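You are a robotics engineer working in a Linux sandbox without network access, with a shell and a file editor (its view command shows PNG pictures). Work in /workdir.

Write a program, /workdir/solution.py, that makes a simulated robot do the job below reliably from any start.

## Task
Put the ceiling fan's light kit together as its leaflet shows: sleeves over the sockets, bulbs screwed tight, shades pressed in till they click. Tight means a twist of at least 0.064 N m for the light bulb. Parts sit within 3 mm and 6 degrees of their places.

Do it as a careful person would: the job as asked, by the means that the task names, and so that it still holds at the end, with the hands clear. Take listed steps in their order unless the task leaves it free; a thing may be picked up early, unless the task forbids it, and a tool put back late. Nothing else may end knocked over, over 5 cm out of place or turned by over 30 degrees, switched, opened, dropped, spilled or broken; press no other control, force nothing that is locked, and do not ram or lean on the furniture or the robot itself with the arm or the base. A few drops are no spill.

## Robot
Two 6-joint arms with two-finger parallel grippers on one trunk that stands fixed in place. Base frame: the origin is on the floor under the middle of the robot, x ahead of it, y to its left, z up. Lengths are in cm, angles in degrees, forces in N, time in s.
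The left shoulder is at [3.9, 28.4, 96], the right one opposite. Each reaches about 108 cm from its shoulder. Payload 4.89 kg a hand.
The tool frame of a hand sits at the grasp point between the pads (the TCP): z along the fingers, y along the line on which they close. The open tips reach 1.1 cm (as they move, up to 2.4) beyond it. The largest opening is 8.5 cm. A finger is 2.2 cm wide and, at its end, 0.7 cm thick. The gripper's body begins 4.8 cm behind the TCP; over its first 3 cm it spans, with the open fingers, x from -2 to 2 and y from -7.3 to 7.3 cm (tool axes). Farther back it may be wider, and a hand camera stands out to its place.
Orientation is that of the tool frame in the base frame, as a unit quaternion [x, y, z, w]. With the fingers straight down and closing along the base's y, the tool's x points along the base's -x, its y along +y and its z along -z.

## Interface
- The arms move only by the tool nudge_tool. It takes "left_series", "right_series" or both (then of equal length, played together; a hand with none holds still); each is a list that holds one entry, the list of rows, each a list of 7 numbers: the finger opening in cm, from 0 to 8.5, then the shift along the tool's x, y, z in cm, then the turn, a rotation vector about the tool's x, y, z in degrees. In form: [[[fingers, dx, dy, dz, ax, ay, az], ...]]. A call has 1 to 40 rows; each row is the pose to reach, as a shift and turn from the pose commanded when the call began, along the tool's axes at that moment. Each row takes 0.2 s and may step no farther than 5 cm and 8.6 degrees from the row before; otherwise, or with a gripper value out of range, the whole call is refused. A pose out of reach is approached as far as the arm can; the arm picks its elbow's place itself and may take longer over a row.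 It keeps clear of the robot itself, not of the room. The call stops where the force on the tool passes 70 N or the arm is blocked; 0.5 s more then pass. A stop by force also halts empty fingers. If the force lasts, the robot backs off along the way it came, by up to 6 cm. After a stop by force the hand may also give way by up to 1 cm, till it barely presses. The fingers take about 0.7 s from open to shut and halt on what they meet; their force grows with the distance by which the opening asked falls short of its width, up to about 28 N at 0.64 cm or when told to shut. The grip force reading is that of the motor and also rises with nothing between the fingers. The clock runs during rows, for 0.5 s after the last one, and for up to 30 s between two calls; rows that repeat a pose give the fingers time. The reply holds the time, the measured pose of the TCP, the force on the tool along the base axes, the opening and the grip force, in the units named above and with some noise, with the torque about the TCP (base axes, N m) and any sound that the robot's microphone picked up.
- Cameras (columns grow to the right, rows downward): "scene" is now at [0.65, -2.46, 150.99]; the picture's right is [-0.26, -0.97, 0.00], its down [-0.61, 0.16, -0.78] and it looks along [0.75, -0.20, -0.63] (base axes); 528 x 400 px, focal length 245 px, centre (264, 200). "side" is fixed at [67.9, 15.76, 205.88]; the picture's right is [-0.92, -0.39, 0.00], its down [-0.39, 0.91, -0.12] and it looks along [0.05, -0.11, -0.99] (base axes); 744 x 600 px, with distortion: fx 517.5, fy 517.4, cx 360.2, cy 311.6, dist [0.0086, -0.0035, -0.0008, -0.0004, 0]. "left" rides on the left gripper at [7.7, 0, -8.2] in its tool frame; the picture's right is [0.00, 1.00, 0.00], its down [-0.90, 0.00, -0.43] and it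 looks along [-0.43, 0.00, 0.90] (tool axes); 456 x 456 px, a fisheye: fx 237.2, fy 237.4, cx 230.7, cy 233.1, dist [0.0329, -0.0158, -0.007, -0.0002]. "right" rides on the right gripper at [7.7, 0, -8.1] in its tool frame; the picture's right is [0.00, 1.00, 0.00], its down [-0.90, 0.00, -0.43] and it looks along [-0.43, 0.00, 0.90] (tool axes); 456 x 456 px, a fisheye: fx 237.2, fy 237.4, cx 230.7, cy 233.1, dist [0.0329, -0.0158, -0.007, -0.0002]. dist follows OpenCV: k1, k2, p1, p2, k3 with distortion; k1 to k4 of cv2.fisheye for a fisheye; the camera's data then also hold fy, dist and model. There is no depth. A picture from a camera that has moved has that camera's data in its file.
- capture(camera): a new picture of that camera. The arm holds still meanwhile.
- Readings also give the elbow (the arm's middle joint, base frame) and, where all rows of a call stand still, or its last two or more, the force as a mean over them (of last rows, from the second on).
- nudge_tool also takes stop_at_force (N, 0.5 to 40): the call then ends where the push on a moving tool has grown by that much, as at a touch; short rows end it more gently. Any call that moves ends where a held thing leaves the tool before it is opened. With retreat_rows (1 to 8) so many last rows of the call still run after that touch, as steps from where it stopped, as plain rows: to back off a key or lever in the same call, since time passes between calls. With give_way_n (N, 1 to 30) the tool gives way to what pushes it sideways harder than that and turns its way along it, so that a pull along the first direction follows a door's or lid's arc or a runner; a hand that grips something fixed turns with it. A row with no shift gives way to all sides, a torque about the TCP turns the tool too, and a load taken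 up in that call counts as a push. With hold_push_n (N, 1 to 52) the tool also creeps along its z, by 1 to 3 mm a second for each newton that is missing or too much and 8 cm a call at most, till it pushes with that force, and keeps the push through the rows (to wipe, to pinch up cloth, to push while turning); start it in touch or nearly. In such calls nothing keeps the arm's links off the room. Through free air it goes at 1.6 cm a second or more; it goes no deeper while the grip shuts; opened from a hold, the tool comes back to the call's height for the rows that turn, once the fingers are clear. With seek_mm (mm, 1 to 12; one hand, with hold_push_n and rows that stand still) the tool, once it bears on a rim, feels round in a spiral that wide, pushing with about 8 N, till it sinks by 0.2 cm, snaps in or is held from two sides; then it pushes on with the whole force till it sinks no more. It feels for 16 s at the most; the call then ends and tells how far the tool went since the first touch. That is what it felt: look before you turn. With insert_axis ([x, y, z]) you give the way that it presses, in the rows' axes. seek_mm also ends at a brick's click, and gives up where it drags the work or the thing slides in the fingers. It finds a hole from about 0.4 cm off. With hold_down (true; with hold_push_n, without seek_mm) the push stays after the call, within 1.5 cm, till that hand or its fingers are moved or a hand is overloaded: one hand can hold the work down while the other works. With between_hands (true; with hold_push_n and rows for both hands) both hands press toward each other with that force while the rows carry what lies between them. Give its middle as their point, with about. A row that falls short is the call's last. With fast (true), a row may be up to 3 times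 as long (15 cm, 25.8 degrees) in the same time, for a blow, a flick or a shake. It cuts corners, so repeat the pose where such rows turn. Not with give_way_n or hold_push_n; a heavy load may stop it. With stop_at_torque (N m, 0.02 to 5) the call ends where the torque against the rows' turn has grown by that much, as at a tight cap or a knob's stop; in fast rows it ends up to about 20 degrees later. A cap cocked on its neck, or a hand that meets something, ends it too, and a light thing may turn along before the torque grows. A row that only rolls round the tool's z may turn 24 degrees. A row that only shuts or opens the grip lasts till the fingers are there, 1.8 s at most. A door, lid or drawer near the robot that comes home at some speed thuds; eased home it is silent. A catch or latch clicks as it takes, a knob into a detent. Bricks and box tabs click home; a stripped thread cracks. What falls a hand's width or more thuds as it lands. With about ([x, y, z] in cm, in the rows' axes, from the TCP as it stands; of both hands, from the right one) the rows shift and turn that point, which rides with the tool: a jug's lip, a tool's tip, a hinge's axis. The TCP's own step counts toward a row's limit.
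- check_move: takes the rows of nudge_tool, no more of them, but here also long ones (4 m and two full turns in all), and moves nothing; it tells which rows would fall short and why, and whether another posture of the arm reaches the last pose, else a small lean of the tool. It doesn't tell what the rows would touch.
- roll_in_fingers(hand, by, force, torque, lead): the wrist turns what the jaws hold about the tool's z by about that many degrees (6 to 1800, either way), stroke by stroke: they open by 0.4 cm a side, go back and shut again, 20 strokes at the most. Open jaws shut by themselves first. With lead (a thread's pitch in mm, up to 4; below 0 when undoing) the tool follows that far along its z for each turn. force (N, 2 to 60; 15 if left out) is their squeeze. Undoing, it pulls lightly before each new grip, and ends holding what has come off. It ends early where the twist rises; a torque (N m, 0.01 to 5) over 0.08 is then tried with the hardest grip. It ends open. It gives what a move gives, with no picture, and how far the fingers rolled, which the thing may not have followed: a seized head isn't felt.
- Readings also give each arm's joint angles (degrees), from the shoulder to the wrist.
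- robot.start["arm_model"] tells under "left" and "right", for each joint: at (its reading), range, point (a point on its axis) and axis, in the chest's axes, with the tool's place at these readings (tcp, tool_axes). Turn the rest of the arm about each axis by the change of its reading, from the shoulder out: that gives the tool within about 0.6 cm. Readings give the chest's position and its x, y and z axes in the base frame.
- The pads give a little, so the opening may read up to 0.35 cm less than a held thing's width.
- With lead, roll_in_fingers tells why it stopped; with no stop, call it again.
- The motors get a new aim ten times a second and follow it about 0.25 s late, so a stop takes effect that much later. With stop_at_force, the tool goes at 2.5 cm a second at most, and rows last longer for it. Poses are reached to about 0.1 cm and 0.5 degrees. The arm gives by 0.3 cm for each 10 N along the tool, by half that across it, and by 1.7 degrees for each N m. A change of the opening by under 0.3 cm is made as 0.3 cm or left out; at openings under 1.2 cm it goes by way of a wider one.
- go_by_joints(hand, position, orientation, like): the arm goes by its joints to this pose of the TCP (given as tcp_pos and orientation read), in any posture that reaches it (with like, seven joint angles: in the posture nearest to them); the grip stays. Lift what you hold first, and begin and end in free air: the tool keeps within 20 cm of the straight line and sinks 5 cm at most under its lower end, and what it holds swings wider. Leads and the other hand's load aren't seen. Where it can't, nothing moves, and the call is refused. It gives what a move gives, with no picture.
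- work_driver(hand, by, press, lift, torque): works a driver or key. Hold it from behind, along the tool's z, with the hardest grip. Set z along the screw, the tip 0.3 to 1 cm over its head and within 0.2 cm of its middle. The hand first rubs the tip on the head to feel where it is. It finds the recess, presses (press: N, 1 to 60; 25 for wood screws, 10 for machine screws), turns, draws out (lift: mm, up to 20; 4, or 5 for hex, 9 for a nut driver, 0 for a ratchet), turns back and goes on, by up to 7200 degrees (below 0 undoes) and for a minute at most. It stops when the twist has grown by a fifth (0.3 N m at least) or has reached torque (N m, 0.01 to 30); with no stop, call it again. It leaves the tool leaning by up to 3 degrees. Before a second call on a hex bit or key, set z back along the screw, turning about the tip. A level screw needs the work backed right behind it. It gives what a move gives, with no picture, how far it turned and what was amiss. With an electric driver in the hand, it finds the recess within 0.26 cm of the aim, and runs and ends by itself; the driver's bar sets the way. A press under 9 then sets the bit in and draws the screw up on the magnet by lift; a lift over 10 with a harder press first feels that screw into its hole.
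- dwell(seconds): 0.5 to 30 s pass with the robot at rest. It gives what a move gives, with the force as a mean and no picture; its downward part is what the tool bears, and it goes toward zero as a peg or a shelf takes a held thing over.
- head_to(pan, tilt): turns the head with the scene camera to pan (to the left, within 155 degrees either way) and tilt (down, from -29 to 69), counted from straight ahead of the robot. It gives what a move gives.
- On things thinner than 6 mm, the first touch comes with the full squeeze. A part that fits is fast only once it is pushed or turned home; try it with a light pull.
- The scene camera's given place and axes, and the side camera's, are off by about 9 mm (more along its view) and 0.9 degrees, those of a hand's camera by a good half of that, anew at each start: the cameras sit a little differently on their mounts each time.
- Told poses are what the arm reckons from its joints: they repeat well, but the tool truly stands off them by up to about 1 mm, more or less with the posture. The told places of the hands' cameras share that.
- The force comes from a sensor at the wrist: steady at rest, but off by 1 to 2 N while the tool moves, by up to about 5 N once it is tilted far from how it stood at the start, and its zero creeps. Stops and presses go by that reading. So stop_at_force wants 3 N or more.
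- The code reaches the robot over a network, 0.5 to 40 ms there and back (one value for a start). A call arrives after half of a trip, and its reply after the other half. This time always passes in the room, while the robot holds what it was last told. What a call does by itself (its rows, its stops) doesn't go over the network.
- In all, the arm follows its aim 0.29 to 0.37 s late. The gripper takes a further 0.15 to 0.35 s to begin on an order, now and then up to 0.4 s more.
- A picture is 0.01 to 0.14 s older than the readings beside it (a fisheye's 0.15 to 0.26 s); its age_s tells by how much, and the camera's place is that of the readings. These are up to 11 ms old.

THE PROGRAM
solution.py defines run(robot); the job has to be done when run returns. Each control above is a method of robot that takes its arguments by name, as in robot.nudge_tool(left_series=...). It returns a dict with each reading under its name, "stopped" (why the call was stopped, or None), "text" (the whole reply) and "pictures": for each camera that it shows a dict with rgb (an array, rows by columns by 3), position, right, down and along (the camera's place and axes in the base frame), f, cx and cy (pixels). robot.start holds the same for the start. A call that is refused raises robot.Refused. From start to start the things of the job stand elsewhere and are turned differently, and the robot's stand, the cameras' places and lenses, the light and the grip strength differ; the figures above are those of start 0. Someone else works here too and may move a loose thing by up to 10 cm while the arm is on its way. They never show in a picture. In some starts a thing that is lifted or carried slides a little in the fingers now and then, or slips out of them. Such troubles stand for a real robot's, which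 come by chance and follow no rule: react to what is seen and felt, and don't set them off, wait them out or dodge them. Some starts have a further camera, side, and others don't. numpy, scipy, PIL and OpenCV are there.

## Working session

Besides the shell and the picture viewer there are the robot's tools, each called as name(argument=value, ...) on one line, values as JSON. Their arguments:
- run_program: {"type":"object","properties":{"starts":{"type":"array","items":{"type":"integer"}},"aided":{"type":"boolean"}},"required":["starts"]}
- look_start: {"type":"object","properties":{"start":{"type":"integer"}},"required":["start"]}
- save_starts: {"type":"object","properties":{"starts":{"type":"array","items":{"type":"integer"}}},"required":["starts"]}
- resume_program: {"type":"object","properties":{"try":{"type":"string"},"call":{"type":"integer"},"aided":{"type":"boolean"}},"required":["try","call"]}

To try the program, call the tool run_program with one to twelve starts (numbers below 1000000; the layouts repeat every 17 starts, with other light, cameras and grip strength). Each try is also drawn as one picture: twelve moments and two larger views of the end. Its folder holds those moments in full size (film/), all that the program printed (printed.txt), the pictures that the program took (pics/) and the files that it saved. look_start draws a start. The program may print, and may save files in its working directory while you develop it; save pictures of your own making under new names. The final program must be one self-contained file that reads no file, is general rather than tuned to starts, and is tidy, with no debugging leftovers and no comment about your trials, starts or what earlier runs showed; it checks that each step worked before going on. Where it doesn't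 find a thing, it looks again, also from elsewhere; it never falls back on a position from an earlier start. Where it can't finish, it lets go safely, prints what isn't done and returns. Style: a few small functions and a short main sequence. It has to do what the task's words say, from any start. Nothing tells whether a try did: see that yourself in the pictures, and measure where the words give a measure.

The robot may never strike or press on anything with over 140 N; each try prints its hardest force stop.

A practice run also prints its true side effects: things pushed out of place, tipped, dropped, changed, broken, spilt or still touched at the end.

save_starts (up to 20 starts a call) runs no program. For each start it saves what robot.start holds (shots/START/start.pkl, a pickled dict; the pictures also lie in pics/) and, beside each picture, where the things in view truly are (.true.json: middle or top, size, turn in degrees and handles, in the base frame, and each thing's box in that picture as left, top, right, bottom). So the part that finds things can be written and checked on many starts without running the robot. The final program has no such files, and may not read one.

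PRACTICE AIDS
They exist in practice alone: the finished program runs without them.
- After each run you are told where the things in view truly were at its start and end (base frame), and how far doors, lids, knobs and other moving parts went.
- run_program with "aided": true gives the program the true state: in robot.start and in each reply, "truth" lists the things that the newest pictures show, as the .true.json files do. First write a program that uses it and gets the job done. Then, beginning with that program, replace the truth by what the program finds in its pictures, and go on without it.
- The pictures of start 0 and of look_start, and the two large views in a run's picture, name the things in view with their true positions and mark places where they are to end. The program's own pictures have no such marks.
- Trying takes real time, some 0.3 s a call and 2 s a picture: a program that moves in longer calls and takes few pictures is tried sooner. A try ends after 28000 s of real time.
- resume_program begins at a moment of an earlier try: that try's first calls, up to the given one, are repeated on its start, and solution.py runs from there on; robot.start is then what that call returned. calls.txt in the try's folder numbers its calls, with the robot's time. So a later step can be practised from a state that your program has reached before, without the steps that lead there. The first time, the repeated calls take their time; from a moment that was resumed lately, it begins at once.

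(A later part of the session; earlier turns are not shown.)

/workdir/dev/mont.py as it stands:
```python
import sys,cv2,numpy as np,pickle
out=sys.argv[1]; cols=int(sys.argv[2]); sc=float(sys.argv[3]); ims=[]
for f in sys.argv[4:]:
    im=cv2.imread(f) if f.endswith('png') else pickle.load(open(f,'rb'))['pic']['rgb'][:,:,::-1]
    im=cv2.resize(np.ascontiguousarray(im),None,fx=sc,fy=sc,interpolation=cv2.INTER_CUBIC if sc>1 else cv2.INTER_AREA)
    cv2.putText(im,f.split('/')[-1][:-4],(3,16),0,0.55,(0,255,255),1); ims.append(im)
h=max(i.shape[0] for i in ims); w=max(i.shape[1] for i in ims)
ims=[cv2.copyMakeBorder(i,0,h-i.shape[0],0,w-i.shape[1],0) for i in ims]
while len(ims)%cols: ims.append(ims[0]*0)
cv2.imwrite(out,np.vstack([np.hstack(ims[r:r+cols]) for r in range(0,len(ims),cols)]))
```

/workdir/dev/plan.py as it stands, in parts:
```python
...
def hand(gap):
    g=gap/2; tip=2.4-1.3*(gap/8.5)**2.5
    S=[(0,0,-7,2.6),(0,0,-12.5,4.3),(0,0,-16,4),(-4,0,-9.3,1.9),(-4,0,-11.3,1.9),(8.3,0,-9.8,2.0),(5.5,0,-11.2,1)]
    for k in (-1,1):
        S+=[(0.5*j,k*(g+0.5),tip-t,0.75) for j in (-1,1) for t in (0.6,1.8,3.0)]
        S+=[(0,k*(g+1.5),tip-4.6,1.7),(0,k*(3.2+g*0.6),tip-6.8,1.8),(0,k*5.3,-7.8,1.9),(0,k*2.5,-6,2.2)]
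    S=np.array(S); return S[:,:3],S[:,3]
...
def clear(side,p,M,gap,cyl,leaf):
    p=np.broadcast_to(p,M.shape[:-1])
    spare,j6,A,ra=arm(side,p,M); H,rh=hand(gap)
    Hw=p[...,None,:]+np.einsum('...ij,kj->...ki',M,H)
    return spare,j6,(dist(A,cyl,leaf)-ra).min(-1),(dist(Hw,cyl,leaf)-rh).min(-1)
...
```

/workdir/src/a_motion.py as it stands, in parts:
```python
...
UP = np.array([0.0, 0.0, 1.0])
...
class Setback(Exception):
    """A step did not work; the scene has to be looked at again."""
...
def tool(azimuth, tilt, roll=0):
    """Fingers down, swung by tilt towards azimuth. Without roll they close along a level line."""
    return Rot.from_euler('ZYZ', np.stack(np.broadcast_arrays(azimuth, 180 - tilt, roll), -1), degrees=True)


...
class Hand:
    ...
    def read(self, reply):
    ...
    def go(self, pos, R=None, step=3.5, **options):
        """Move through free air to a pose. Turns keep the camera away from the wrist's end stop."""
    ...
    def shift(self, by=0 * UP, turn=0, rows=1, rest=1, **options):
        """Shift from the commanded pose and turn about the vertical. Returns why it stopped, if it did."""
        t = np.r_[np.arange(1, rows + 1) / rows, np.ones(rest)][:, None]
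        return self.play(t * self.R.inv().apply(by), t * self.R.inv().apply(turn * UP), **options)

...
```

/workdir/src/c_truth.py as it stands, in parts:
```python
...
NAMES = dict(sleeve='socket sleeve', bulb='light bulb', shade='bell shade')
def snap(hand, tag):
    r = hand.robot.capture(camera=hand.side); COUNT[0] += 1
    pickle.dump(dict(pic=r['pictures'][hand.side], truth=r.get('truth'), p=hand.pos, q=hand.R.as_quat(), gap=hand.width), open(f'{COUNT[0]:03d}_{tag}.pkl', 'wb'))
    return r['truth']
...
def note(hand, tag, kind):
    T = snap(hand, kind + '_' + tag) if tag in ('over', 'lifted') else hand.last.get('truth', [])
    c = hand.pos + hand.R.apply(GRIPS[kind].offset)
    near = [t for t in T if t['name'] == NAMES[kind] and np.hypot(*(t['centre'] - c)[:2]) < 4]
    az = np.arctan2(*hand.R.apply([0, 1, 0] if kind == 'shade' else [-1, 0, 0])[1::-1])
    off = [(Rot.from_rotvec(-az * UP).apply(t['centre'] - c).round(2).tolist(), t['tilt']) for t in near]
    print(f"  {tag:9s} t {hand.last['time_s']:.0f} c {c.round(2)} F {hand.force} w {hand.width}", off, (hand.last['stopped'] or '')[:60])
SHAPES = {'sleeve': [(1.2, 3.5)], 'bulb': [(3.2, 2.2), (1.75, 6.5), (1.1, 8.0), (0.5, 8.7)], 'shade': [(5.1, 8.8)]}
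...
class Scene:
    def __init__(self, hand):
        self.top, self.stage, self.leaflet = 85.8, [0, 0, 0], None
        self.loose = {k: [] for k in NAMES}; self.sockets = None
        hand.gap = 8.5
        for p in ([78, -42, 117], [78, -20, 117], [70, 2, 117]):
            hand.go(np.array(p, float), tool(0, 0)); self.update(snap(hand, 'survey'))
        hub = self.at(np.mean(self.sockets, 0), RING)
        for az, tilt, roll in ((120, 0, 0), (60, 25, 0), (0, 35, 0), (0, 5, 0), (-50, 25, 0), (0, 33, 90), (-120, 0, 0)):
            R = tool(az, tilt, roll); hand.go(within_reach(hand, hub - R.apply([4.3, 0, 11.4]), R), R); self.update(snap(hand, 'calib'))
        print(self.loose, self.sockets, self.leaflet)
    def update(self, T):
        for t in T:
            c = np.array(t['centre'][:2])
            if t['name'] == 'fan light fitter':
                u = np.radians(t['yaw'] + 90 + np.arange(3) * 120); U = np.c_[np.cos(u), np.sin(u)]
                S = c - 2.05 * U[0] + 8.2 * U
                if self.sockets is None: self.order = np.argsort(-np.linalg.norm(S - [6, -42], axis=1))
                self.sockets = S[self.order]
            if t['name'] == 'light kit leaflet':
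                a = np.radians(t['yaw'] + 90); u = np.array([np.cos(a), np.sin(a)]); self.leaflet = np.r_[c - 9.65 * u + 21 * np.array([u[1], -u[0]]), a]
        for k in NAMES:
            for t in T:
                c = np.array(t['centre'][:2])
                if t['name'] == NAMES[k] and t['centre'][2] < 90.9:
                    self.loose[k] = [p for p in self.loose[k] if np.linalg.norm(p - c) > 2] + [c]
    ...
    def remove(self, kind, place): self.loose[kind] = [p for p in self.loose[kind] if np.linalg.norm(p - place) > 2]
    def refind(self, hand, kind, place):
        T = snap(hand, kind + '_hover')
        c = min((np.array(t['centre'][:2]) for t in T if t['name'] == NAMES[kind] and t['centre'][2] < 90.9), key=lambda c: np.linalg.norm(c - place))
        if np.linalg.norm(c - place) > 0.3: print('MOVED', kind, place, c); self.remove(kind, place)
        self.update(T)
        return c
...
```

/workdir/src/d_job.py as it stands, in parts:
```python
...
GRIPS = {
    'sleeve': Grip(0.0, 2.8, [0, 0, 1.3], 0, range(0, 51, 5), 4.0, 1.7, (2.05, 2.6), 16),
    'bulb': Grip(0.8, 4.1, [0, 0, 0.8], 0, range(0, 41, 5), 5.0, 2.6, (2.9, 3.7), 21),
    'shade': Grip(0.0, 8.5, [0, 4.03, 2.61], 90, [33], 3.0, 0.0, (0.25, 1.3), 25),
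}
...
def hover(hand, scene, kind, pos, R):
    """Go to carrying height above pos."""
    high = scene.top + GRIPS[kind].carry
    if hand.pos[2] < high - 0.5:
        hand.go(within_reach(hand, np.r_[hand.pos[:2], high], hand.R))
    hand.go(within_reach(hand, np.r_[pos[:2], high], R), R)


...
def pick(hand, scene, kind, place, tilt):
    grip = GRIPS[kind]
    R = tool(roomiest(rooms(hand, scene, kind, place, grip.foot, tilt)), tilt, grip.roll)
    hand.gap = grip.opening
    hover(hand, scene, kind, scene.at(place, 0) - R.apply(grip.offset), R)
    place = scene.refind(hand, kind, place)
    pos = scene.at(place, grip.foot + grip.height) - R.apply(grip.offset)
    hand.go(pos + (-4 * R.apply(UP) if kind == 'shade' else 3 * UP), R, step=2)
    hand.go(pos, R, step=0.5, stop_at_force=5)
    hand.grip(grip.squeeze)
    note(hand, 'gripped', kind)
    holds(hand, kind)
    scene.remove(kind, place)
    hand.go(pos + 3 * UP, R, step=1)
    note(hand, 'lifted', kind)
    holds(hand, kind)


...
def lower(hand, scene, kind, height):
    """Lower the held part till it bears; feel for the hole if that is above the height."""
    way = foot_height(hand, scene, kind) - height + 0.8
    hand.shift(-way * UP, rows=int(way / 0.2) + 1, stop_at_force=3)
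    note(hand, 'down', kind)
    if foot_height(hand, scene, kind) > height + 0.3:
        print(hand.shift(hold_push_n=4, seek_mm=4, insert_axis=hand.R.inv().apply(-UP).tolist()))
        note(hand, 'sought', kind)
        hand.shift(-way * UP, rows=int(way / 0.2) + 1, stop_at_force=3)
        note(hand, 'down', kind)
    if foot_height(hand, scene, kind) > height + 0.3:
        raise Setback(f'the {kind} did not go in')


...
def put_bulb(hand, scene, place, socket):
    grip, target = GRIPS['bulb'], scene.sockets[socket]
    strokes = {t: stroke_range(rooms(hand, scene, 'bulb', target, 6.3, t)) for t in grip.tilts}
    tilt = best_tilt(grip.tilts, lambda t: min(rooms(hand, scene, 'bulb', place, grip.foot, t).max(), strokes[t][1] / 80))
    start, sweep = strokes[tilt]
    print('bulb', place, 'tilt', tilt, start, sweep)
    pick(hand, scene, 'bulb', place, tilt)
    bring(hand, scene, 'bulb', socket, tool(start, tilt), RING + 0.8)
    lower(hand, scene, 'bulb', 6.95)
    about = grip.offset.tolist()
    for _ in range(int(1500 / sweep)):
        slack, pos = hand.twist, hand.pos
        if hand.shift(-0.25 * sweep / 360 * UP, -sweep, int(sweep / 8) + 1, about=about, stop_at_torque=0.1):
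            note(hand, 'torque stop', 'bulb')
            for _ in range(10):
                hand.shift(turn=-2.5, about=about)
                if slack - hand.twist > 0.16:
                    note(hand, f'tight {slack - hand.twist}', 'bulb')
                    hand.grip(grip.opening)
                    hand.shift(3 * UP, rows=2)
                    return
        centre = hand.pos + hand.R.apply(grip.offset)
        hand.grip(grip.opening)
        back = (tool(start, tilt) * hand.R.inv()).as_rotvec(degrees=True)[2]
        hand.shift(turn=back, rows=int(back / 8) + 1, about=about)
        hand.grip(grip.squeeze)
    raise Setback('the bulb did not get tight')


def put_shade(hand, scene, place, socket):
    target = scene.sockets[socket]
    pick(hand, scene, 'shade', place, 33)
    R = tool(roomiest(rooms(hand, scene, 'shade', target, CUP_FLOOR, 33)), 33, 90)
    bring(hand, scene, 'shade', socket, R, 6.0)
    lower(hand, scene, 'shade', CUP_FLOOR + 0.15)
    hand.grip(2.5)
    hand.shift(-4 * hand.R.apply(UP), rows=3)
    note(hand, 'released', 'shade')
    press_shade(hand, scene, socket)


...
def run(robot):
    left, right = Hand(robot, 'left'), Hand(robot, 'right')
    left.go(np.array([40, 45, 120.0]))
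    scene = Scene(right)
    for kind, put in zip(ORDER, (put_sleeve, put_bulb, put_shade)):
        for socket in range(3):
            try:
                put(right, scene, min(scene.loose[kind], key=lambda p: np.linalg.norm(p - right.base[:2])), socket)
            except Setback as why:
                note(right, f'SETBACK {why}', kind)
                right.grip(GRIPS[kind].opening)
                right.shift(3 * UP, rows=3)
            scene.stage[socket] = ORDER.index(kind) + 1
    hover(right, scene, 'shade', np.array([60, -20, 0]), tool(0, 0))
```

```bash
cd /workdir; python3 - <<'EOF'
s=open('src/d_job.py').read()
s=s.replace("[0, 4.03, 2.61]","[0, 3.82, 2.48]")
s=s.replace("""    hand.go(pos + (-4 * R.apply(UP) if kind == 'shade' else 3 * UP), R, step=2)
""","""    hand.go(pos + (-4 * R.apply(UP) if kind == 'shade' else 3 * UP), R, step=2)
    if np.linalg.norm(scene.refind(hand, kind, place, 'near') - place) > 0.3:
        raise Setback('moved')
""")
a=s.index("    about = grip.offset.tolist()"); b=s.index("def put_shade")
s=s[:a]+'''    screw(hand, start, tilt, sweep)


def screw(hand, start, tilt, sweep):
    grip = GRIPS['bulb']
    hand.shift(-0.25 * sweep / 360 * UP, -sweep, int(sweep / 8) + 1, about=grip.offset.tolist())
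    note(hand, 'turned', 'bulb')
    hand.grip(grip.opening)
    hand.shift(3 * UP, rows=2)


'''+s[b:]
s=s.replace("""            try:
                put(right, scene, min(scene.loose[kind], key=lambda p: np.linalg.norm(p - right.base[:2])), socket)
            except Setback as why:
                note(right, f'SETBACK {why}', kind)
                right.grip(GRIPS[kind].opening)
                right.shift(3 * UP, rows=3)
""","""            for attempt in range(2):
                try:
                    if scene.loose[kind]:
                        put(right, scene, min(scene.loose[kind], key=lambda p: np.linalg.norm(p - right.base[:2])), socket)
                    break
                except Setback as why:
                    note(right, f'SETBACK {why}', kind)
                    right.grip(GRIPS[kind].opening)
                    right.shift(3 * UP, rows=3)
                    hover(right, scene, 'shade', right.pos, right.R)
                    scene.loose = {k: [] for k in NAMES}; scene.survey(right)
""")
s=s.replace("        print(hand.shift(hold_push_n=4, seek_mm=4, insert_axis=hand.R.inv().apply(-UP).tolist()))","        hand.shift(hold_push_n=4, seek_mm=4, insert_axis=hand.R.inv().apply(-UP).tolist())")
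s=s.replace("""        hand.shift(-way * UP, rows=int(way / 0.2) + 1, stop_at_force=3)
        note(hand, 'down', kind)
    if""","""    if""")
open('src/d_job.py','w').write(s)
s=open('src/c_truth.py').read()
s=s.replace("""        hand.gap = 8.5
        for p in ([78, -42, 117], [78, -20, 117], [70, 2, 117]):
            hand.go(np.array(p, float), tool(0, 0)); self.update(snap(hand, 'survey'))
""","        self.survey(hand)\n")
s=s.replace("    def update(self, T):","""    def survey(self, hand):
        hand.gap = 8.5
        for p in ([78, -42, 117], [78, -20, 117], [70, 2, 117]):
            hand.go(np.array(p, float), tool(0, 0)); self.update(snap(hand, 'survey'))
    def update(self, T):""")
s=s.replace("def refind(self, hand, kind, place):\n        T = snap(hand, kind + '_hover')","def refind(self, hand, kind, place, tag='hover'):\n        T = snap(hand, kind + '_' + tag)")
s=s.replace("c = min((np.array(t['centre'][:2]) for t in T if t['name'] == NAMES[kind] and t['centre'][2] < 90.9), key=lambda c: np.linalg.norm(c - place))","c = min((np.array(t['centre'][:2]) for t in T if t['name'] == NAMES[kind] and t['centre'][2] < 90.9), key=lambda c: np.linalg.norm(c - place), default=place + 20)")
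s=s.replace("print('MOVED', kind, place, c); self.remove(kind, place)","print('MOVED', tag, kind, place, c, hand.pos); raise Setback('moved')")
s=s.replace("        print(self.loose, self.sockets, self.leaflet)\n","")
s=s.replace("(hand.last['stopped'] or '')[:60])","(hand.last['stopped'] or '')[30:60], hand.sounds); hand.sounds.clear()")
s=s.replace("np.hypot(*(t['centre'] - c)[:2]) < 4]","np.hypot(*(t['centre'] - c)[:2]) < (12 if 'SETB' in tag else 3)]")
open('src/c_truth.py','w').write(s)
EOF
cat src/a_motion.py src/b_plan.py src/c_truth.py src/d_job.py > solution.py
```

```text
(no output)
```

run_program(starts=[1,2,3,4], aided=true)

```text
start 1: the program ran to its end; ended at 325 s after 206 calls; force stops 0; side effects: none; picture: runs/022_start1/film.png
truly, at the start (base frame, cm): fan light fitter middle [84.1, -13.6, 89.6], turned -102.0 degrees; socket sleeve middle [69.7, 12.2, 87.5], turned -14.0 degrees; socket sleeve middle [82.3, 12.7, 87.5], turned 2.0 degrees; socket sleeve middle [92.2, 12.8, 87.5], turned -8.0 degrees; light bulb middle [75.5, 4.6, 90.5], turned -5.0 degrees; bell shade middle [73.1, -37.7, 90.2], turned 11.0 degrees; light bulb middle [82.0, 4.0, 90.5], turned -5.0 degrees; bell shade middle [88.4, -35.6, 90.2], turned 12.0 degrees; light bulb middle [88.5, 3.5, 90.5], turned -5.0 degrees; bell shade middle [80.3, -51.0, 90.2], turned 4.0 degrees; bulb holder middle [82.0, 4.0, 86.9], turned -95.0 degrees
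truly, at the end (base frame, cm): fan light fitter middle [84.1, -13.7, 89.6], turned -103.0 degrees; socket sleeve middle [90.1, -15.0, 91.5], turned -8.0 degrees; socket sleeve middle [79.8, -5.4, 91.5], turned 0.0 degrees; socket sleeve middle [76.5, -19.2, 91.5], turned -84.0 degrees; light bulb middle [90.1, -15.1, 96.7], turned -36.0 degrees; bell shade middle [90.1, -15.1, 94.2], turned 56.0 degrees; light bulb middle [79.7, -5.4, 96.7], turned -53.0 degrees; bell shade middle [80.0, -5.4, 97.8], turned 2.0 degrees; light bulb middle [76.5, -19.2, 96.7], turned -56.0 degrees; bell shade middle [79.7, -5.4, 94.2], turned 1.0 degrees; bulb holder middle [82.0, 4.0, 86.9], turned -95.0 degrees
truly, parts that move: hall chest first right drawer slides from 0 (shut) to 300 (open) mm: 0 at the start, 0 to 0 on the way, 0 at the end; hall chest first centre drawer slides from 0 (shut) to 300 (open) mm: 0 at the start, 0 to 0 on the way, 0 at the end; hall chest first left drawer slides from 0 (shut) to 300 (open) mm: 0 at the start, 0 to 0 on the way, 0 at the end; hall chest second centre drawer slides from 0 (shut) to 300 (open) mm: 0 at the start, 0 to 0 on the way, 0 at the end; hall chest second right drawer slides from 0 (shut) to 300 (open) mm: 0 at the start, 0 to 0 on the way, 0 at the end
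-0.13], 0)]  []
  carried   t 189 c [ 76.55 -19.17 106.11] F [-0.3  0.  -0.1] w 3.43 [([-0.04, 0.04, -0.01], 3)]  []
  over      t 191 c [ 76.59 -19.14  98.29] F [-0.6 -0.7 -0.2] w 3.43 [([-0.06, -0.03, -0.09], 3)]  []
  down      t 194 c [ 76.49 -19.21  96.82] F [-0.1 -0.1  0.8] w 3.4 [([-0.09, -0.03, -0.12], 0)] : the force on the tool change []
  turned    t 198 c [ 76.53 -19.25  96.71] F [-3.3 -5.1  0. ] w 3.4 [([-0.06, 0.01, -0.01], 0)]  []
  gripped   t 212 c [ 73.16 -37.75  94.31] F [-1.5 -1.9 -0.9] w 0.68 [([-0.05, 0.07, -4.11], 1)]  []
  lifted    t 213 c [ 73.06 -37.66  97.32] F [-1.  -2.  -2.8] w 0.68 [([-0.07, -0.03, -4.12], 1)]  []
  carried   t 217 c [ 89.91 -15.08 110.91] F [-1.5 -1.8 -1.6] w 0.68 [([-0.02, 0.0, -4.11], 0)]  []
  over      t 220 c [ 90.16 -15.03 100.34] F [-1.4 -1.2 -1.6] w 0.68 [([-0.01, 0.07, -4.14], 0)]  []
  down      t 223 c [ 90.15 -15.    98.42] F [-1.6 -1.7 -0.2] w 0.68 [([-0.02, 0.04, -4.02], 0)] : the force on the tool change []
  released  t 226 c [ 89.09 -16.92 101.75] F [-1.  -1.4 -0.4] w 2.52 [([2.17, 0.08, -7.45], 0)]  []
  pressed ['heard: snap'] t 243 c [ 90.67 -10.92  96.82] F [ 0.  -2.3 13.3] w 8.81 []  ['heard: snap']
  gripped   t 256 c [ 80.28 -51.02  94.28] F [-1.5 -2.1 -0.7] w 0.53 [([0.03, 0.01, -4.08], 0)]  []
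  lifted    t 258 c [ 80.29 -51.02  97.32] F [-0.7 -2.3 -3. ] w 0.53 [([0.01, 0.02, -4.02], 1)]  []
  carried   t 263 c [ 79.62  -5.39 110.77] F [-1.2 -2.9 -2.8] w 0.44 [([0.17, -0.05, -4.77], 2)]  []
  over      t 266 c [ 79.71  -5.41 100.31] F [-0.6 -2.2 -1.8] w 0.44 [([0.19, -0.04, -4.71], 2)]  []
  down      t 268 c [79.66 -5.4  99.19] F [-1.5 -1.9 -0.8] w 0.44 [([0.14, -0.04, -4.69], 2)]  the force on the tool changed []
  sought    t 276 c [79.21 -5.33 99.1 ] F [ 0.1 -3.   0.3] w 0.44 [([0.38, -0.08, -4.7], 1)]  it sank and bears again, or i []
  SETBACK the shade did not go in t 276 c [79.21 -5.33 99.1 ] F [ 0.1 -3.   0.3] w 0.44 [([0.38, -0.08, -4.7], 1)]  it sank and bears again, or i []
  gripped   t 300 c [ 88.42 -35.59  94.28] F [-1.8 -2.  -0.3] w 0.65 [([-0.02, -0.0, -4.08], 0)]  []
  lifted    t 301 c [ 88.31 -35.58  97.27] F [-1.1 -2.2 -2.6] w 0.65 [([-0.02, -0.01, -4.07], 0)]  []
  carried   t 306 c [ 79.58  -5.35 110.8 ] F [-0.4 -2.7 -2.6] w 0.65 [([0.03, 0.05, -4.1], 0), ([0.1, -0.08, -16.5], 0)]  []
  SETBACK the right hand did not get there: None t 308 c [ 79.45  -5.4  101.91] F [-9.2 -3.4 23.5] w 0.68 [([0.15, -0.03, -4.01], 2), ([0.24, -0.06, -7.71], 0)]  ['heard: snap']

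start 2: the program ran to its end; ended at 403 s after 267 calls; force stops 0; side effects: none; picture: runs/022_start2/film.png
truly, at the start (base frame, cm): fan light fitter middle [86.8, -18.2, 89.6], turned -95.0 degrees; socket sleeve middle [83.3, 6.7, 87.5], turned -29.0 degrees; socket sleeve middle [75.3, 7.3, 87.5], turned 18.0 degrees; socket sleeve middle [88.9, 9.5, 87.5], turned 13.0 degrees; light bulb middle [69.9, -0.9, 90.5], turned -2.0 degrees; bell shade middle [75.1, -38.1, 90.2], turned 4.0 degrees; light bulb middle [76.4, -1.1, 90.5], turned -2.0 degrees; bell shade middle [92.2, -37.3, 90.2], turned 17.0 degrees; light bulb middle [82.9, -1.3, 90.5], turned -2.0 degrees; bell shade middle [83.0, -52.3, 90.2], turned 12.0 degrees
truly, at the end (base frame, cm): fan light fitter middle [86.5, -18.2, 89.6], turned -95.0 degrees; socket sleeve middle [81.1, -10.7, 91.5], turned -70.0 degrees; socket sleeve middle [92.8, -18.7, 91.5], turned 13.0 degrees; socket sleeve middle [79.9, -24.8, 91.5], turned -1.0 degrees; light bulb middle [92.7, -18.8, 96.7], turned -42.0 degrees; bell shade middle [92.7, -18.8, 94.2], turned 24.0 degrees; light bulb middle [81.1, -10.6, 96.7], turned -39.0 degrees; bell shade middle [79.8, -24.8, 94.2], turned 22.0 degrees; light bulb middle [79.8, -24.8, 96.7], turned -34.0 degrees; bell shade middle [81.2, -10.6, 94.2], turned 12.0 degrees; bulb holder middle [76.4, -1.1, 86.9], turned -92.0 degrees
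truly, parts that move: hall chest first right drawer slides from 0 (shut) to 300 (open) mm: 0 at the start, 0 to 0 on the way, 0 at the end; hall chest first centre drawer slides from 0 (shut) to 300 (open) mm: 0 at the start, 0 to 0 on the way, 0 at the end; hall chest first left drawer slides from 0 (shut) to 300 (open) mm: 0 at the start, 0 to 0 on the way, 0 at the end; hall chest second centre drawer slides from 0 (shut) to 300 (open) mm: 0 at the start, 0 to 0 on the way, 0 at the end; hall chest second right drawer slides from 0 (shut) to 300 (open) mm: 0 at the start, 0 to 0 on the way, 0 at the end
-4.14], 0)]  []
  lifted    t 245 c [ 71.07 -44.16  97.16] F [ 0.2 -1.2 -2.1] w 0.68 [([-0.08, -0.01, -4.06], 1)]  []
  carried   t 250 c [ 92.64 -18.85 110.79] F [-0.7 -1.7 -1.6] w 0.68 [([0.02, 0.06, -4.09], 1)]  []
  over      t 252 c [ 92.78 -18.73 100.34] F [-0.5 -1.3 -0.9] w 0.68 [([-0.1, 0.03, -4.14], 1)]  []
  down      t 255 c [ 92.74 -18.78  98.48] F [-0.5 -1.4  0.3] w 0.68 [([-0.04, 0.02, -4.18], 0)] : the force on the tool change []
  released  t 258 c [ 91.64 -20.63 101.84] F [-0.2 -1.1 -0.5] w 2.49 [([2.12, -0.02, -7.54], 0)]  []
  pressed ['heard: snap'] t 275 c [ 93.55 -14.75  96.93] F [ 0.2  0.  14. ] w 8.76 []  ['heard: snap']
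  gripped   t 288 c [ 83.08 -52.27  94.23] F [-0.4 -1.8 -0.1] w 0.65 [([-0.08, 0.0, -4.03], 0)]  []
  lifted    t 290 c [ 82.98 -52.33  97.28] F [ 0.  -1.4 -2.2] w 0.65 [([-0.06, 0.05, -3.98], 1)]  []
  carried   t 295 c [ 81.01 -10.72 110.85] F [-0.3 -2.1 -1.9] w 0.65 [([-0.1, 0.06, -4.05], 1)]  []
  over      t 298 c [ 81.06 -10.61 100.28] F [-0.2 -1.3 -1.3] w 0.65 [([-0.05, 0.03, -3.98], 0)]  []
  down      t 301 c [ 81.09 -10.63  98.39] F [ 0.8 -1.   0.8] w 0.65 [([-0.11, -0.03, -4.09], 0)] : the force on the tool change []
  released  t 304 c [ 78.99 -11.4  101.76] F [ 0.3 -1.5 -0.6] w 2.49 [([2.13, -0.03, -7.46], 0)]  []
  pressed [] t 334 c [81.76 -6.95 96.34] F [ 2.8 -8.2 49.2] w 8.8 []  []
  SETBACK the right hand did not get there: stopped in row 3 (right hand): the held thing left the tool; the commanded pose is now the measured one t 337 c [ 81.57  -6.68 103.91] F [-0.3 -1.  -1.2] w 2.96 [([-3.55, 1.54, -9.71], 0)]  the held thing left the tool; []
  gripped   t 359 c [ 92.15 -37.3   94.28] F [ 0.  -1.1  0.7] w 0.68 [([-0.05, 0.02, -4.08], 0)]  []
  lifted    t 361 c [ 92.23 -37.24  97.26] F [-0.3 -1.1 -1.8] w 0.68 [([-0.05, -0.05, -4.06], 0)]  []
  carried   t 365 c [ 79.81 -24.73 110.73] F [ 0.6 -1.4 -1.8] w 0.68 [([-0.05, -0.06, -4.03], 0)]  []
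  over      t 367 c [ 79.84 -24.88 100.32] F [-0.1 -1.1 -1.2] w 0.68 [([-0.1, -0.08, -4.02], 1)]  []
  down      t 369 c [ 79.85 -24.84  99.33] F [-0.2 -1.1  0.6] w 0.68 [([-0.13, -0.11, -4.03], 1)]  the force on the tool changed []
  sought    t 375 c [ 79.8  -24.77  98.44] F [ 0.5 -0.7  1.7] w 0.68 [([-0.02, -0.03, -4.04], 1)]  it sank and bears again, or i []
  released  t 378 c [ 77.93 -25.9  101.78] F [-0.1 -0.7 -0.6] w 2.49 [([2.17, 0.03, -7.48], 0)]  []
  pressed ['heard: snap'] t 398 c [ 80.27 -20.63  96.9 ] F [ 2.2  0.6 23. ] w 8.8 []  ['heard: snap']

start 3: the program ran to its end; ended at 339 s after 227 calls; force stops 0; side effects: none; picture: runs/022_start3/film.png
truly, at the start (base frame, cm): fan light fitter middle [87.0, -13.4, 89.6], turned -59.0 degrees; socket sleeve middle [69.4, 16.3, 87.5], turned 24.0 degrees; socket sleeve middle [82.2, 14.8, 87.5], turned -16.0 degrees; socket sleeve middle [90.6, 12.8, 87.5], turned -35.0 degrees; light bulb middle [71.3, 5.4, 90.5], turned -2.0 degrees; bell shade middle [73.5, -35.1, 90.2], turned 19.0 degrees; light bulb middle [77.8, 5.2, 90.5], turned -2.0 degrees; bell shade middle [96.5, -37.7, 90.2], turned -9.0 degrees; light bulb middle [84.3, 5.0, 90.5], turned -2.0 degrees; bell shade middle [93.7, -54.8, 90.2], turned 2.0 degrees
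truly, at the end (base frame, cm): fan light fitter middle [86.9, -13.3, 89.6], turned -58.0 degrees; socket sleeve middle [92.1, -10.0, 91.5], turned 26.0 degrees; socket sleeve middle [85.6, -22.5, 91.5], turned -35.0 degrees; socket sleeve middle [78.0, -10.6, 91.5], turned -90.0 degrees; light bulb middle [92.2, -10.0, 96.7], turned -36.0 degrees; bell shade middle [92.2, -10.0, 94.2], turned -37.0 degrees; light bulb middle [85.6, -22.5, 96.7], turned -38.0 degrees; bell shade middle [78.0, -10.5, 94.2], turned -4.0 degrees; light bulb middle [78.0, -10.5, 96.7], turned -74.0 degrees; bell shade middle [85.6, -22.5, 94.2], turned 33.0 degrees; bulb holder middle [77.8, 5.2, 86.9], turned -92.0 degrees
truly, parts that move: hall chest first right drawer slides from 0 (shut) to 300 (open) mm: 0 at the start, 0 to 0 on the way, 0 at the end; hall chest first centre drawer slides from 0 (shut) to 300 (open) mm: 0 at the start, 0 to 0 on the way, 0 at the end; hall chest first left drawer slides from 0 (shut) to 300 (open) mm: 0 at the start, 0 to 0 on the way, 0 at the end; hall chest second centre drawer slides from 0 (shut) to 300 (open) mm: 0 at the start, 0 to 0 on the way, 0 at the end; hall chest second left drawer slides from 0 (shut) to 300 (open) mm: 0 at the start, 0 to 0 on the way, 0 at the end; hall chest second right drawer slides from 0 (shut) to 300 (open) mm: 0 at the start, 0 to 0 on the way, 0 at the end
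.03 -10.52  98.19] F [-0.1 -0.8  1. ] w 3.45 [([0.01, 0.03, -0.19], 1)]  []
  down      t 190 c [ 78.04 -10.54  96.93] F [ 0.1 -1.   1.5] w 3.45 [([0.04, 0.05, -0.23], 0)]  the force on the tool changed []
  turned    t 194 c [ 78.03 -10.53  96.85] F [-0.1 -2.1 -0.3] w 3.45 [([-0.04, 0.0, -0.15], 0)]  []
  gripped   t 206 c [ 73.5  -35.15  94.27] F [ 2.  -0.3  1. ] w 0.6 [([0.02, 0.04, -4.07], 0)]  []
  lifted    t 208 c [ 73.43 -35.11  97.32] F [ 1.5 -0.9 -1.1] w 0.56 [([0.07, -0.02, -4.02], 0)]  []
  carried   t 213 c [ 92.27 -10.02 110.81] F [ 2.7 -0.8 -1.3] w 0.56 [([0.01, 0.03, -4.01], 0)]  []
  over      t 215 c [ 92.21  -9.97 100.3 ] F [ 2.8 -0.4 -1.6] w 0.56 [([-0.04, 0.06, -4.0], 0)]  []
  down      t 218 c [92.23 -9.99 98.41] F [ 2.4 -0.5 -0.1] w 0.56 [([-0.03, -0.02, -4.11], 0)] : the force on the tool change []
  released  t 221 c [ 90.2   -9.05 101.74] F [ 2.4 -1.2 -0.7] w 2.48 [([2.21, -0.02, -7.44], 0)]  []
  pressed ['heard: snap'] t 243 c [92.28 -5.65 96.81] F [ 3.9  1.6 24.7] w 8.76 []  ['heard: snap']
  gripped   t 256 c [ 93.7  -54.81  94.36] F [ 2.8 -1.3  0.6] w 0.72 [([-0.0, 0.01, -4.16], 0)]  []
  lifted    t 258 c [ 93.71 -54.76  97.22] F [ 2.8 -0.6 -1.9] w 0.72 [([-0.01, 0.06, -4.12], 1)]  []
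  carried   t 262 c [ 85.47 -22.61 110.88] F [ 1.1 -1.1 -0.6] w 0.72 [([-0.01, 0.13, -4.08], 1)]  []
  over      t 265 c [ 85.58 -22.53 100.35] F [ 2.1 -0.8 -1.3] w 0.72 [([-0.05, 0.06, -4.15], 0)]  []
  down      t 268 c [ 85.62 -22.56  98.52] F [ 1.7 -0.7 -1.5] w 0.72 [([0.02, 0.06, -4.12], 1)] : the force on the tool change []
  released  t 270 c [ 83.69 -23.57 101.87] F [ 3.  -0.5  0.4] w 2.52 [([2.19, -0.04, -7.57], 0)]  []
  pressed ['heard: snap'] t 288 c [ 85.96 -18.5   96.85] F [ 1.7 -0.6 15.1] w 8.8 []  ['heard: snap']
  gripped   t 300 c [ 96.45 -37.7   94.31] F [ 1.8 -0.3  0.8] w 0.72 [([0.05, -0.01, -4.11], 0)]  []
  lifted    t 302 c [ 96.44 -37.68  97.28] F [ 1.5 -0.8 -1.9] w 0.72 [([-0.04, -0.0, -4.18], 0)]  []
  carried   t 306 c [ 78.02 -10.54 110.67] F [ 2.9 -1.3 -1.2] w 0.72 [([0.0, 0.05, -4.17], 1)]  []
  over      t 308 c [ 78.08 -10.55 100.32] F [ 1.9 -1.1 -1. ] w 0.72 [([0.04, 0.03, -4.12], 1)]  []
  down      t 311 c [ 78.02 -10.53  98.51] F [ 1.1 -0.8 -0.3] w 0.72 [([-0.0, 0.04, -4.11], 0)] : the force on the tool change []
  released  t 314 c [ 76.01 -11.43 101.85] F [ 1.8 -1.1 -0.7] w 2.56 [([2.2, 0.0, -7.55], 0)]  []
  pressed ['heard: snap'] t 334 c [78.53 -6.37 96.86] F [ 3.1 -0.6 22.7] w 8.8 []  ['heard: snap']

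start 4: the program ran to its end; ended at 385 s after 228 calls; force stops 0; side effects: none; picture: runs/022_start4/film.png
truly, at the start (base frame, cm): fan light fitter middle [83.4, -17.1, 89.6], turned -98.0 degrees; socket sleeve middle [71.2, 14.4, 87.5], turned 31.0 degrees; socket sleeve middle [80.1, 13.2, 87.5], turned 0.0 degrees; socket sleeve middle [98.1, 0.7, 87.5], turned -3.0 degrees; light bulb middle [73.5, 4.9, 90.5], turned 6.0 degrees; bell shade middle [76.9, -36.9, 90.2], turned -2.0 degrees; light bulb middle [80.0, 5.6, 90.5], turned 6.0 degrees; bell shade middle [92.9, -36.9, 90.2], turned -5.0 degrees; light bulb middle [86.5, 6.3, 90.5], turned 6.0 degrees; bell shade middle [81.5, -53.1, 90.2], turned -24.0 degrees
truly, at the end (base frame, cm): fan light fitter middle [83.0, -17.3, 89.6], turned -99.0 degrees; socket sleeve middle [89.1, -18.3, 91.5], turned 43.0 degrees; socket sleeve middle [78.2, -9.4, 91.5], turned -43.0 degrees; socket sleeve middle [75.9, -23.3, 91.5], turned -11.0 degrees; light bulb middle [89.1, -18.3, 96.7], turned -37.0 degrees; bell shade middle [89.1, -18.3, 94.2], turned 41.0 degrees; light bulb middle [78.2, -9.3, 96.7], turned -42.0 degrees; bell shade middle [75.8, -23.3, 94.2], turned 15.0 degrees; light bulb middle [75.8, -23.3, 96.7], turned -67.0 degrees; bell shade middle [78.2, -9.3, 94.2], turned -29.0 degrees; bulb holder middle [80.0, 5.6, 86.9], turned -84.0 degrees
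truly, parts that move: hall chest first right drawer slides from 0 (shut) to 300 (open) mm: 0 at the start, 0 to 0 on the way, 0 at the end; hall chest first centre drawer slides from 0 (shut) to 300 (open) mm: 0 at the start, 0 to 0 on the way, 0 at the end; hall chest first left drawer slides from 0 (shut) to 300 (open) mm: 0 at the start, 0 to 0 on the way, 0 at the end; hall chest second centre drawer slides from 0 (shut) to 300 (open) mm: 0 at the start, 0 to 0 on the way, 0 at the end; hall chest second right drawer slides from 0 (shut) to 300 (open) mm: 0 at the start, 0 to 0 on the way, 0 at the end
4] w 3.44 [([-0.09, -0.06, -0.27], 5)]  it sank and bears again, or i []
  turned    t 234 c [ 75.94 -23.38  96.92] F [-2.1 -1.3 -1.2] w 3.44 [([-0.08, 0.03, -0.12], 0)]  []
  gripped   t 248 c [ 76.9  -36.89  94.37] F [-0.3  0.2  1.1] w 0.72 [([-0.0, -0.0, -4.17], 1)]  []
  lifted    t 249 c [ 76.87 -36.89  97.28] F [-0.1  0.4 -1. ] w 0.72 [([-0.02, -0.11, -4.18], 1)]  []
  carried   t 253 c [ 89.05 -18.3  110.86] F [-0.1 -0.4 -1.4] w 0.68 [([0.06, -0.13, -4.26], 1)]  []
  over      t 256 c [ 89.11 -18.38 100.31] F [ 0.1 -0.4 -0.7] w 0.68 [([0.02, -0.09, -4.31], 1)]  []
  down      t 258 c [ 89.11 -18.43  99.52] F [-0.1 -1.   0.8] w 0.68 [([0.07, -0.07, -4.22], 1)]  the force on the tool changed []
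  sought    t 262 c [ 89.07 -18.31  98.62] F [ 0.  -0.9  0.6] w 0.68 [([0.02, -0.02, -4.22], 1)]  it sank and bears again, or i []
  released  t 266 c [ 88.23 -20.31 101.94] F [ 0.2 -0.1  0.4] w 2.48 [([2.18, 0.09, -7.64], 0)]  []
  pressed ['heard: snap'] t 285 c [ 89.56 -14.31  96.88] F [ 1.5 -0.3 21.1] w 8.8 []  ['heard: snap']
  gripped   t 299 c [ 81.49 -53.16  94.3 ] F [-0.4  0.3  0.6] w 0.49 [([0.02, 0.05, -4.1], 1)]  []
  lifted    t 300 c [ 81.54 -53.1   97.33] F [-0.4  0.6 -1.5] w 0.49 [([-0.0, 0.1, -4.03], 1)]  []
  carried   t 306 c [ 77.84  -9.2  110.67] F [ 0.2 -0.2 -0.6] w 0.49 [([-0.04, 0.01, -4.07], 1)]  []
  over      t 308 c [ 78.19  -9.4  100.27] F [ 0.   0.7 -0.4] w 0.49 [([0.03, 0.09, -4.07], 1)]  []
  down      t 311 c [78.15 -9.38 98.43] F [-0.6  0.5  1.5] w 0.49 [([0.06, 0.07, -4.03], 0)] : the force on the tool change []
  released  t 314 c [ 76.04  -9.97 101.8 ] F [-0.1  0.5  0.2] w 2.48 [([2.26, 0.09, -7.5], 0)]  []
  pressed ['heard: snap'] t 332 c [78.69 -5.25 97.51] F [-2.8  0.3 21.2] w 8.57 []  ['heard: snap']
  gripped   t 346 c [ 92.88 -37.02  94.34] F [-0.7  0.8  1.4] w 0.59 [([0.03, 0.01, -4.14], 0)]  []
  lifted    t 348 c [ 92.92 -36.87  97.26] F [-0.1  0.6 -1.3] w 0.59 [([-0.0, 0.08, -4.16], 1)]  []
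  carried   t 352 c [ 75.84 -23.34 110.77] F [ 0.1  0.3 -0.9] w 0.49 [([0.02, -0.08, -4.07], 1)]  []
  over      t 354 c [ 75.86 -23.3  100.3 ] F [-0.3  0.3 -0.7] w 0.49 [([0.04, -0.02, -4.1], 1)]  []
  down      t 357 c [ 75.8  -23.29  98.48] F [-0.7  0.2  0.6] w 0.49 [([-0.01, -0.01, -4.08], 1)] : the force on the tool change []
  released  t 360 c [ 73.97 -24.38 101.82] F [0.4 0.5 0.2] w 2.48 [([2.12, 0.01, -7.52], 0)]  []
  pressed ['heard: snap'] t 380 c [ 76.35 -19.18  96.86] F [ 3.   0.  21.3] w 8.77 []  ['heard: snap']
```

```bash
cd /workdir; cat > dev/slides.py <<'EOF'
import sys,re,ast,numpy as np,os
for d in sys.argv[1:]:
    f=d+'/log.txt' if os.path.exists(d+'/log.txt') else d+'/printed.txt'
    print('==',d); first=None
    for l in open(f):
        m=re.match(r'\s+(gripped|lifted|carried|over|down|sought)\s+t (\d+).* w ([\d.]+) (\[.*?\])  ?',l)
        m2=re.search(r'w ([\d.]+) \[\((\[[^\]]*\]), (\d+)\)',l)
        if 'MOVED' in l or 'SETBACK' in l: print('   ',l.strip()[:230])
        if 'pressed' in l and 'snap' not in l: print('   ',l.strip()[:130])
        if m and m2:
            o=np.array(ast.literal_eval(m2.group(2))); t=int(m2.group(3))
            if m.group(1)=='gripped': first=(o,t); 
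            elif first and (np.abs(o-first[0]).max()>0.2 or abs(t-first[1])>2):
                print('   ',m.group(1),'t',m.group(2),'w',m2.group(1),'from',first,'to',o,t); first=(o,t)
EOF
python3 dev/slides.py runs/022_start*
```

```text
== runs/022_start1
    carried t 189 w 3.43 from (array([ 0.01, -0.05, -0.19]), 0) to [-0.04  0.04 -0.01] 3
    down t 194 w 3.4 from (array([-0.04,  0.04, -0.01]), 3) to [-0.09 -0.03 -0.12] 0
    carried t 263 w 0.44 from (array([ 0.03,  0.01, -4.08]), 0) to [ 0.17 -0.05 -4.77] 2
    sought t 276 w 0.44 from (array([ 0.17, -0.05, -4.77]), 2) to [ 0.38 -0.08 -4.7 ] 1
    SETBACK the shade did not go in t 276 c [79.21 -5.33 99.1 ] F [ 0.1 -3.   0.3] w 0.44 [([0.38, -0.08, -4.7], 1)]  it sank and bears again, or i []
    SETBACK the right hand did not get there: None t 308 c [ 79.45  -5.4  101.91] F [-9.2 -3.4 23.5] w 0.68 [([0.15, -0.03, -4.01], 2), ([0.24, -0.06, -7.71], 0)]  ['heard: snap']
== runs/022_start2
    SETBACK the sleeve did not go in t 117 c [ 79.93 -24.7   94.63] F [ 0.3 -1.6  1.2] w 2.28 [([0.07, -0.02, -1.13], 1)]  it sank and bears again, or i []
    MOVED near shade [ 75.1 -38.1] [ 71.1 -44.2] [ 68.75 -40.32  97.71]
    SETBACK moved t 220 c [ 73.03 -38.77  97.72] F [-0.4 -1.1  1.5] w 3.04 [([-3.63, -4.47, -7.52], 0)]  []
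    pressed [] t 334 c [81.76 -6.95 96.34] F [ 2.8 -8.2 49.2] w 8.8 []  []
    SETBACK the right hand did not get there: stopped in row 3 (right hand): the held thing left the tool; the commanded pose is now the measured one t 337 c [ 81.57  -6.68 103.91] F [-0.3 -1.  -1.2] w 2.96 [([-3.55, 1.54, -9.71], 0)]
== runs/022_start3
== runs/022_start4
    carried t 150 w 3.4 from (array([-0.  ,  0.08, -0.13]), 0) to [ 0.   -0.02 -0.02] 5
    down t 221 w 3.44 from (array([-0.02, -0.  , -0.2 ]), 0) to [-0.03 -0.   -0.18] 4
```

```bash
cd /workdir; grep -n -B6 -A3 "SETBACK the sleeve" runs/022_start2/printed.txt | cut -c1-170; echo; awk '/^bulb/{f=1} f' runs/022_start4/printed.txt | head -24 | cut -c1-150; grep -h "down  " runs/022_start*/printed.txt | awk '{print $0}' | grep -E "w 2\.[0-9]" | cut -c1-60; ls runs/022_start2 | head -70 | tr '\n' ' '
```

```text
16-  gripped   t 102 c [88.91  9.46 88.64] F [-0.2 -1.3  0.3] w 2.32 [([0.01, 0.04, -1.04], 0)]  []
17-  lifted    t 104 c [88.94  9.49 91.6 ] F [-0.1 -1.1 -0.2] w 2.32 [([0.06, -0.02, -1.1], 1)]  []
18-  carried   t 108 c [ 79.99 -24.82 100.63] F [-0.6 -1.1 -0.2] w 2.32 [([0.01, 0.01, -1.13], 0)]  []
19-  over      t 110 c [ 79.91 -24.65  96.94] F [-0.1 -1.2  0.1] w 2.32 [([0.07, -0.07, -1.04], 1)]  []
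20-  down      t 112 c [ 79.94 -24.68  96.26] F [ 0.1 -0.8  1. ] w 2.32 [([0.05, -0.04, -1.06], 1)]  the force on the tool changed []
21-  sought    t 117 c [ 79.93 -24.7   94.63] F [ 0.3 -1.6  1.2] w 2.28 [([0.07, -0.02, -1.13], 1)]  it sank and bears again, or i []
22:  SETBACK the sleeve did not go in t 117 c [ 79.93 -24.7   94.63] F [ 0.3 -1.6  1.2] w 2.28 [([0.07, -0.02, -1.13], 1)]  it sank and bears again, or i []
23-bulb [69.9 -0.9] tilt 15 75.0 120
24-  gripped   t 138 c [69.92 -0.89 90.7 ] F [ 0.2 -1.2  0.1] w 3.44 [([-0.02, -0.02, -0.2], 0)]  []
25-  lifted    t 140 c [69.91 -0.93 93.7 ] F [ 0.3 -0.9 -0.6] w 3.44 [([-0.02, 0.03, -0.1], 1)]  []

bulb [73.5  4.9] tilt 0 77.5 120
  gripped   t 143 c [73.51  4.92 90.73] F [-0.4 -0.1  0.6] w 3.44 [([-0.0, 0.08, -0.13], 0)]  []
  lifted    t 145 c [73.47  4.85 93.73] F [ 0.2  0.2 -0.4] w 3.44 [([0.03, -0.05, -0.13], 0)]  []
  carried   t 150 c [ 85.48 -19.2  105.92] F [-0.1  0.5 -0.3] w 3.4 [([0.0, -0.02, -0.02], 5)]  []
  over      t 152 c [ 89.47 -18.01  98.19] F [-0.4 -0.1  0.7] w 3.4 [([0.01, -0.03, 0.01], 5)]  []
  down      t 154 c [ 89.47 -18.02  97.35] F [-0.2  0.1  0.7] w 3.4 [([0.02, -0.03, -0.05], 5)]  the force on the tool changed []
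  sought    t 163 c [ 89.17 -18.14  96.9 ] F [-0.7 -0.2  1.5] w 3.4 [([0.04, -0.02, -0.1], 5)]  it sank and bears again, or i []
  turned    t 168 c [ 89.36 -18.14  96.9 ] F [3.1 1.9 0.8] w 3.4 [([0.08, -0.02, -0.1], 5)]  []
bulb [80.   5.6] tilt 0 77.5 120
  gripped   t 182 c [79.98  5.57 90.7 ] F [-0.3  0.2  1.1] w 3.44 [([0.02, 0.03, -0.2], 0)]  []
  lifted    t 183 c [79.99  5.58 93.68] F [-0.5 -0.3 -0.3] w 3.44 [([0.01, 0.02, -0.18], 0)]  []
  carried   t 188 c [ 78.2   -9.53 105.92] F [-0.2  0.2 -0.3] w 3.44 [([0.03, 0.0, -0.12], 0)]  []
  over      t 190 c [78.12 -9.5  98.28] F [0.3 0.  0.1] w 3.44 [([0.0, 0.02, -0.18], 0)]  []
  down      t 193 c [78.11 -9.5  96.91] F [0.2 0.2 1.1] w 3.44 [([0.0, 0.01, -0.21], 0)] : the force on the tool change []
  turned    t 197 c [78.11 -9.48 96.82] F [-0.2 -0.3  0.2] w 3.44 [([0.01, -0.02, -0.12], 0)]  []
bulb [86.5  6.3] tilt 15 77.5 120
  gripped   t 211 c [86.51  6.31 90.8 ] F [-0.2  0.   0.4] w 3.44 [([-0.02, -0.0, -0.2], 0)]  []
  lifted    t 212 c [86.52  6.27 93.65] F [-0.5 -0.3 -0.6] w 3.44 [([-0.0, 0.03, -0.25], 1)]  []
  carried   t 217 c [ 76.08 -23.6  106.02] F [0.1 0.4 0. ] w 3.44 [([0.0, -0.02, -0.22], 0)]  []
  over      t 219 c [ 76.15 -23.59  98.21] F [-0.2 -0.3  0.3] w 3.44 [([0.01, -0.05, -0.31], 1)]  []
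  down      t 221 c [ 76.21 -23.57  97.48] F [0.4 0.2 0.8] w 3.44 [([-0.03, -0.0, -0.18], 4)]  the force on the tool changed []
  sought    t 230 c [ 75.96 -23.3   97.07] F [ 0.1 -0.3  1.4] w 3.44 [([-0.09, -0.06, -0.27], 5)]  it sank and bears again, or i []
  turned    t 234 c [ 75.94 -23.38  96.92] F [-2.1 -1.3 -1.2] w 3.44 [([-0.08, 0.03, -0.12], 0)]  []
  gripped   t 248 c [ 76.9  -36.89  94.37] F [-0.3  0.2  1.1] w 0.72 [([-0.0, -0.0, -4.17], 1)]  []
  down      t 51 c [ 90.08 -14.88  96.14] F [-0.3 -0.4  1.1]
  down      t 85 c [79.67 -5.38 92.66] F [-0.5 -1.4  0.5] w 
  down      t 112 c [ 76.66 -19.27  92.54] F [-0.7 -2.  -0.2
  down      t 50 c [ 92.97 -18.68  96.24] F [-0.3 -0.6  1.5]
  down      t 80 c [ 81.29 -10.62  96.26] F [-0.3 -0.5  1.1]
  down      t 112 c [ 79.94 -24.68  96.26] F [ 0.1 -0.8  1. 
  down      t 52 c [ 92.27 -10.26  92.63] F [ 1.4 -0.5  1.2]
  down      t 74 c [ 85.41 -22.64  96.25] F [ 1.1 -1.1  1.7]
  down      t 105 c [ 78.1  -10.45  96.28] F [ 2.  -1.1  0.8
  down      t 51 c [ 89.48 -17.87  96.23] F [ 0.  -0.2  0.8]
  down      t 82 c [78.34 -9.15 96.28] F [-0.2  0.2  1.7] w 
  down      t 114 c [ 76.35 -23.28  94.7 ] F [-0.1  0.4  0.7
001_survey.pkl 002_survey.pkl 003_survey.pkl 004_calib.pkl 005_calib.pkl 006_calib.pkl 007_calib.pkl 008_calib.pkl 009_calib.pkl 010_calib.pkl 011_sleeve_hover.pkl 012_sleeve_near.pkl 013_sleeve_lifted.pkl 014_socket0.pkl 015_sleeve_over.pkl 016_sleeve_hover.pkl 017_sleeve_near.pkl 018_sleeve_lifted.pkl 019_socket0.pkl 020_sleeve_over.pkl 021_sleeve_hover.pkl 022_sleeve_near.pkl 023_sleeve_lifted.pkl 024_socket0.pkl 025_sleeve_over.pkl 026_survey.pkl 027_survey.pkl 028_survey.pkl 029_bulb_hover.pkl 030_bulb_near.pkl 031_bulb_lifted.pkl 032_socket1.pkl 033_bulb_over.pkl 034_bulb_hover.pkl 035_bulb_near.pkl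 036_bulb_lifted.pkl 037_socket1.pkl 038_bulb_over.pkl 039_bulb_hover.pkl 040_bulb_near.pkl 041_bulb_lifted.pkl 042_socket1.pkl 043_bulb_over.pkl 044_shade_hover.pkl 045_shade_near.pkl 046_survey.pkl 047_survey.pkl 048_survey.pkl 049_shade_hover.pkl 050_shade_near.pkl 051_shade_lifted.pkl 052_socket2.pkl 053_shade_over.pkl 054_socket2.pkl 055_shade_hover.pkl 056_shade_near.pkl 057_shade_lifted.pkl 058_socket2.pkl 059_shade_over.pkl 060_socket2.pkl 061_survey.pkl 062_survey.pkl 063_survey.pkl 064_shade_hover.pkl 065_shade_near.pkl 066_shade_lifted.pkl 067_socket2.pkl 068_shade_over.pkl 069_socket2.pkl calls.txt 
```

```bash
cd /workdir; awk '$2>300 && $2<318' runs/022_start2/calls.txt; python3 - <<'EOF'
import pickle,numpy as np
d=pickle.load(open('/workdir/runs/022_start2/060_socket2.pkl','rb'))
print([(t['name'],t['centre'],t['tilt']) for t in d['truth']], d['p'], d['q'])
from scipy.spatial.transform import Rotation as Rot
print(Rot.from_quat(d['q']).as_euler('ZYZ',degrees=True))
EOF
```

```text
195 301.1 s nudge_tool
196 302.8 s nudge_tool
197 304.3 s nudge_tool
198 305.6 s nudge_tool
199 309.1 s nudge_tool
200 311.0 s nudge_tool
201 311.0 s capture
202 312.7 s nudge_tool
203 315.0 s nudge_tool
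204 316.1 s nudge_tool
205 317.2 s nudge_toolTraceback (most recent call last):
  File "<stdin>", line 3, in <module>
KeyError: 'tilt'
```

```bash
cd /workdir; python3 dev/mont.py pics/m.png 3 1 runs/017_start0/touch.pkl runs/017_start0/pushed.pkl runs/014_start0/pushed.pkl
```

```text
(no output)
```

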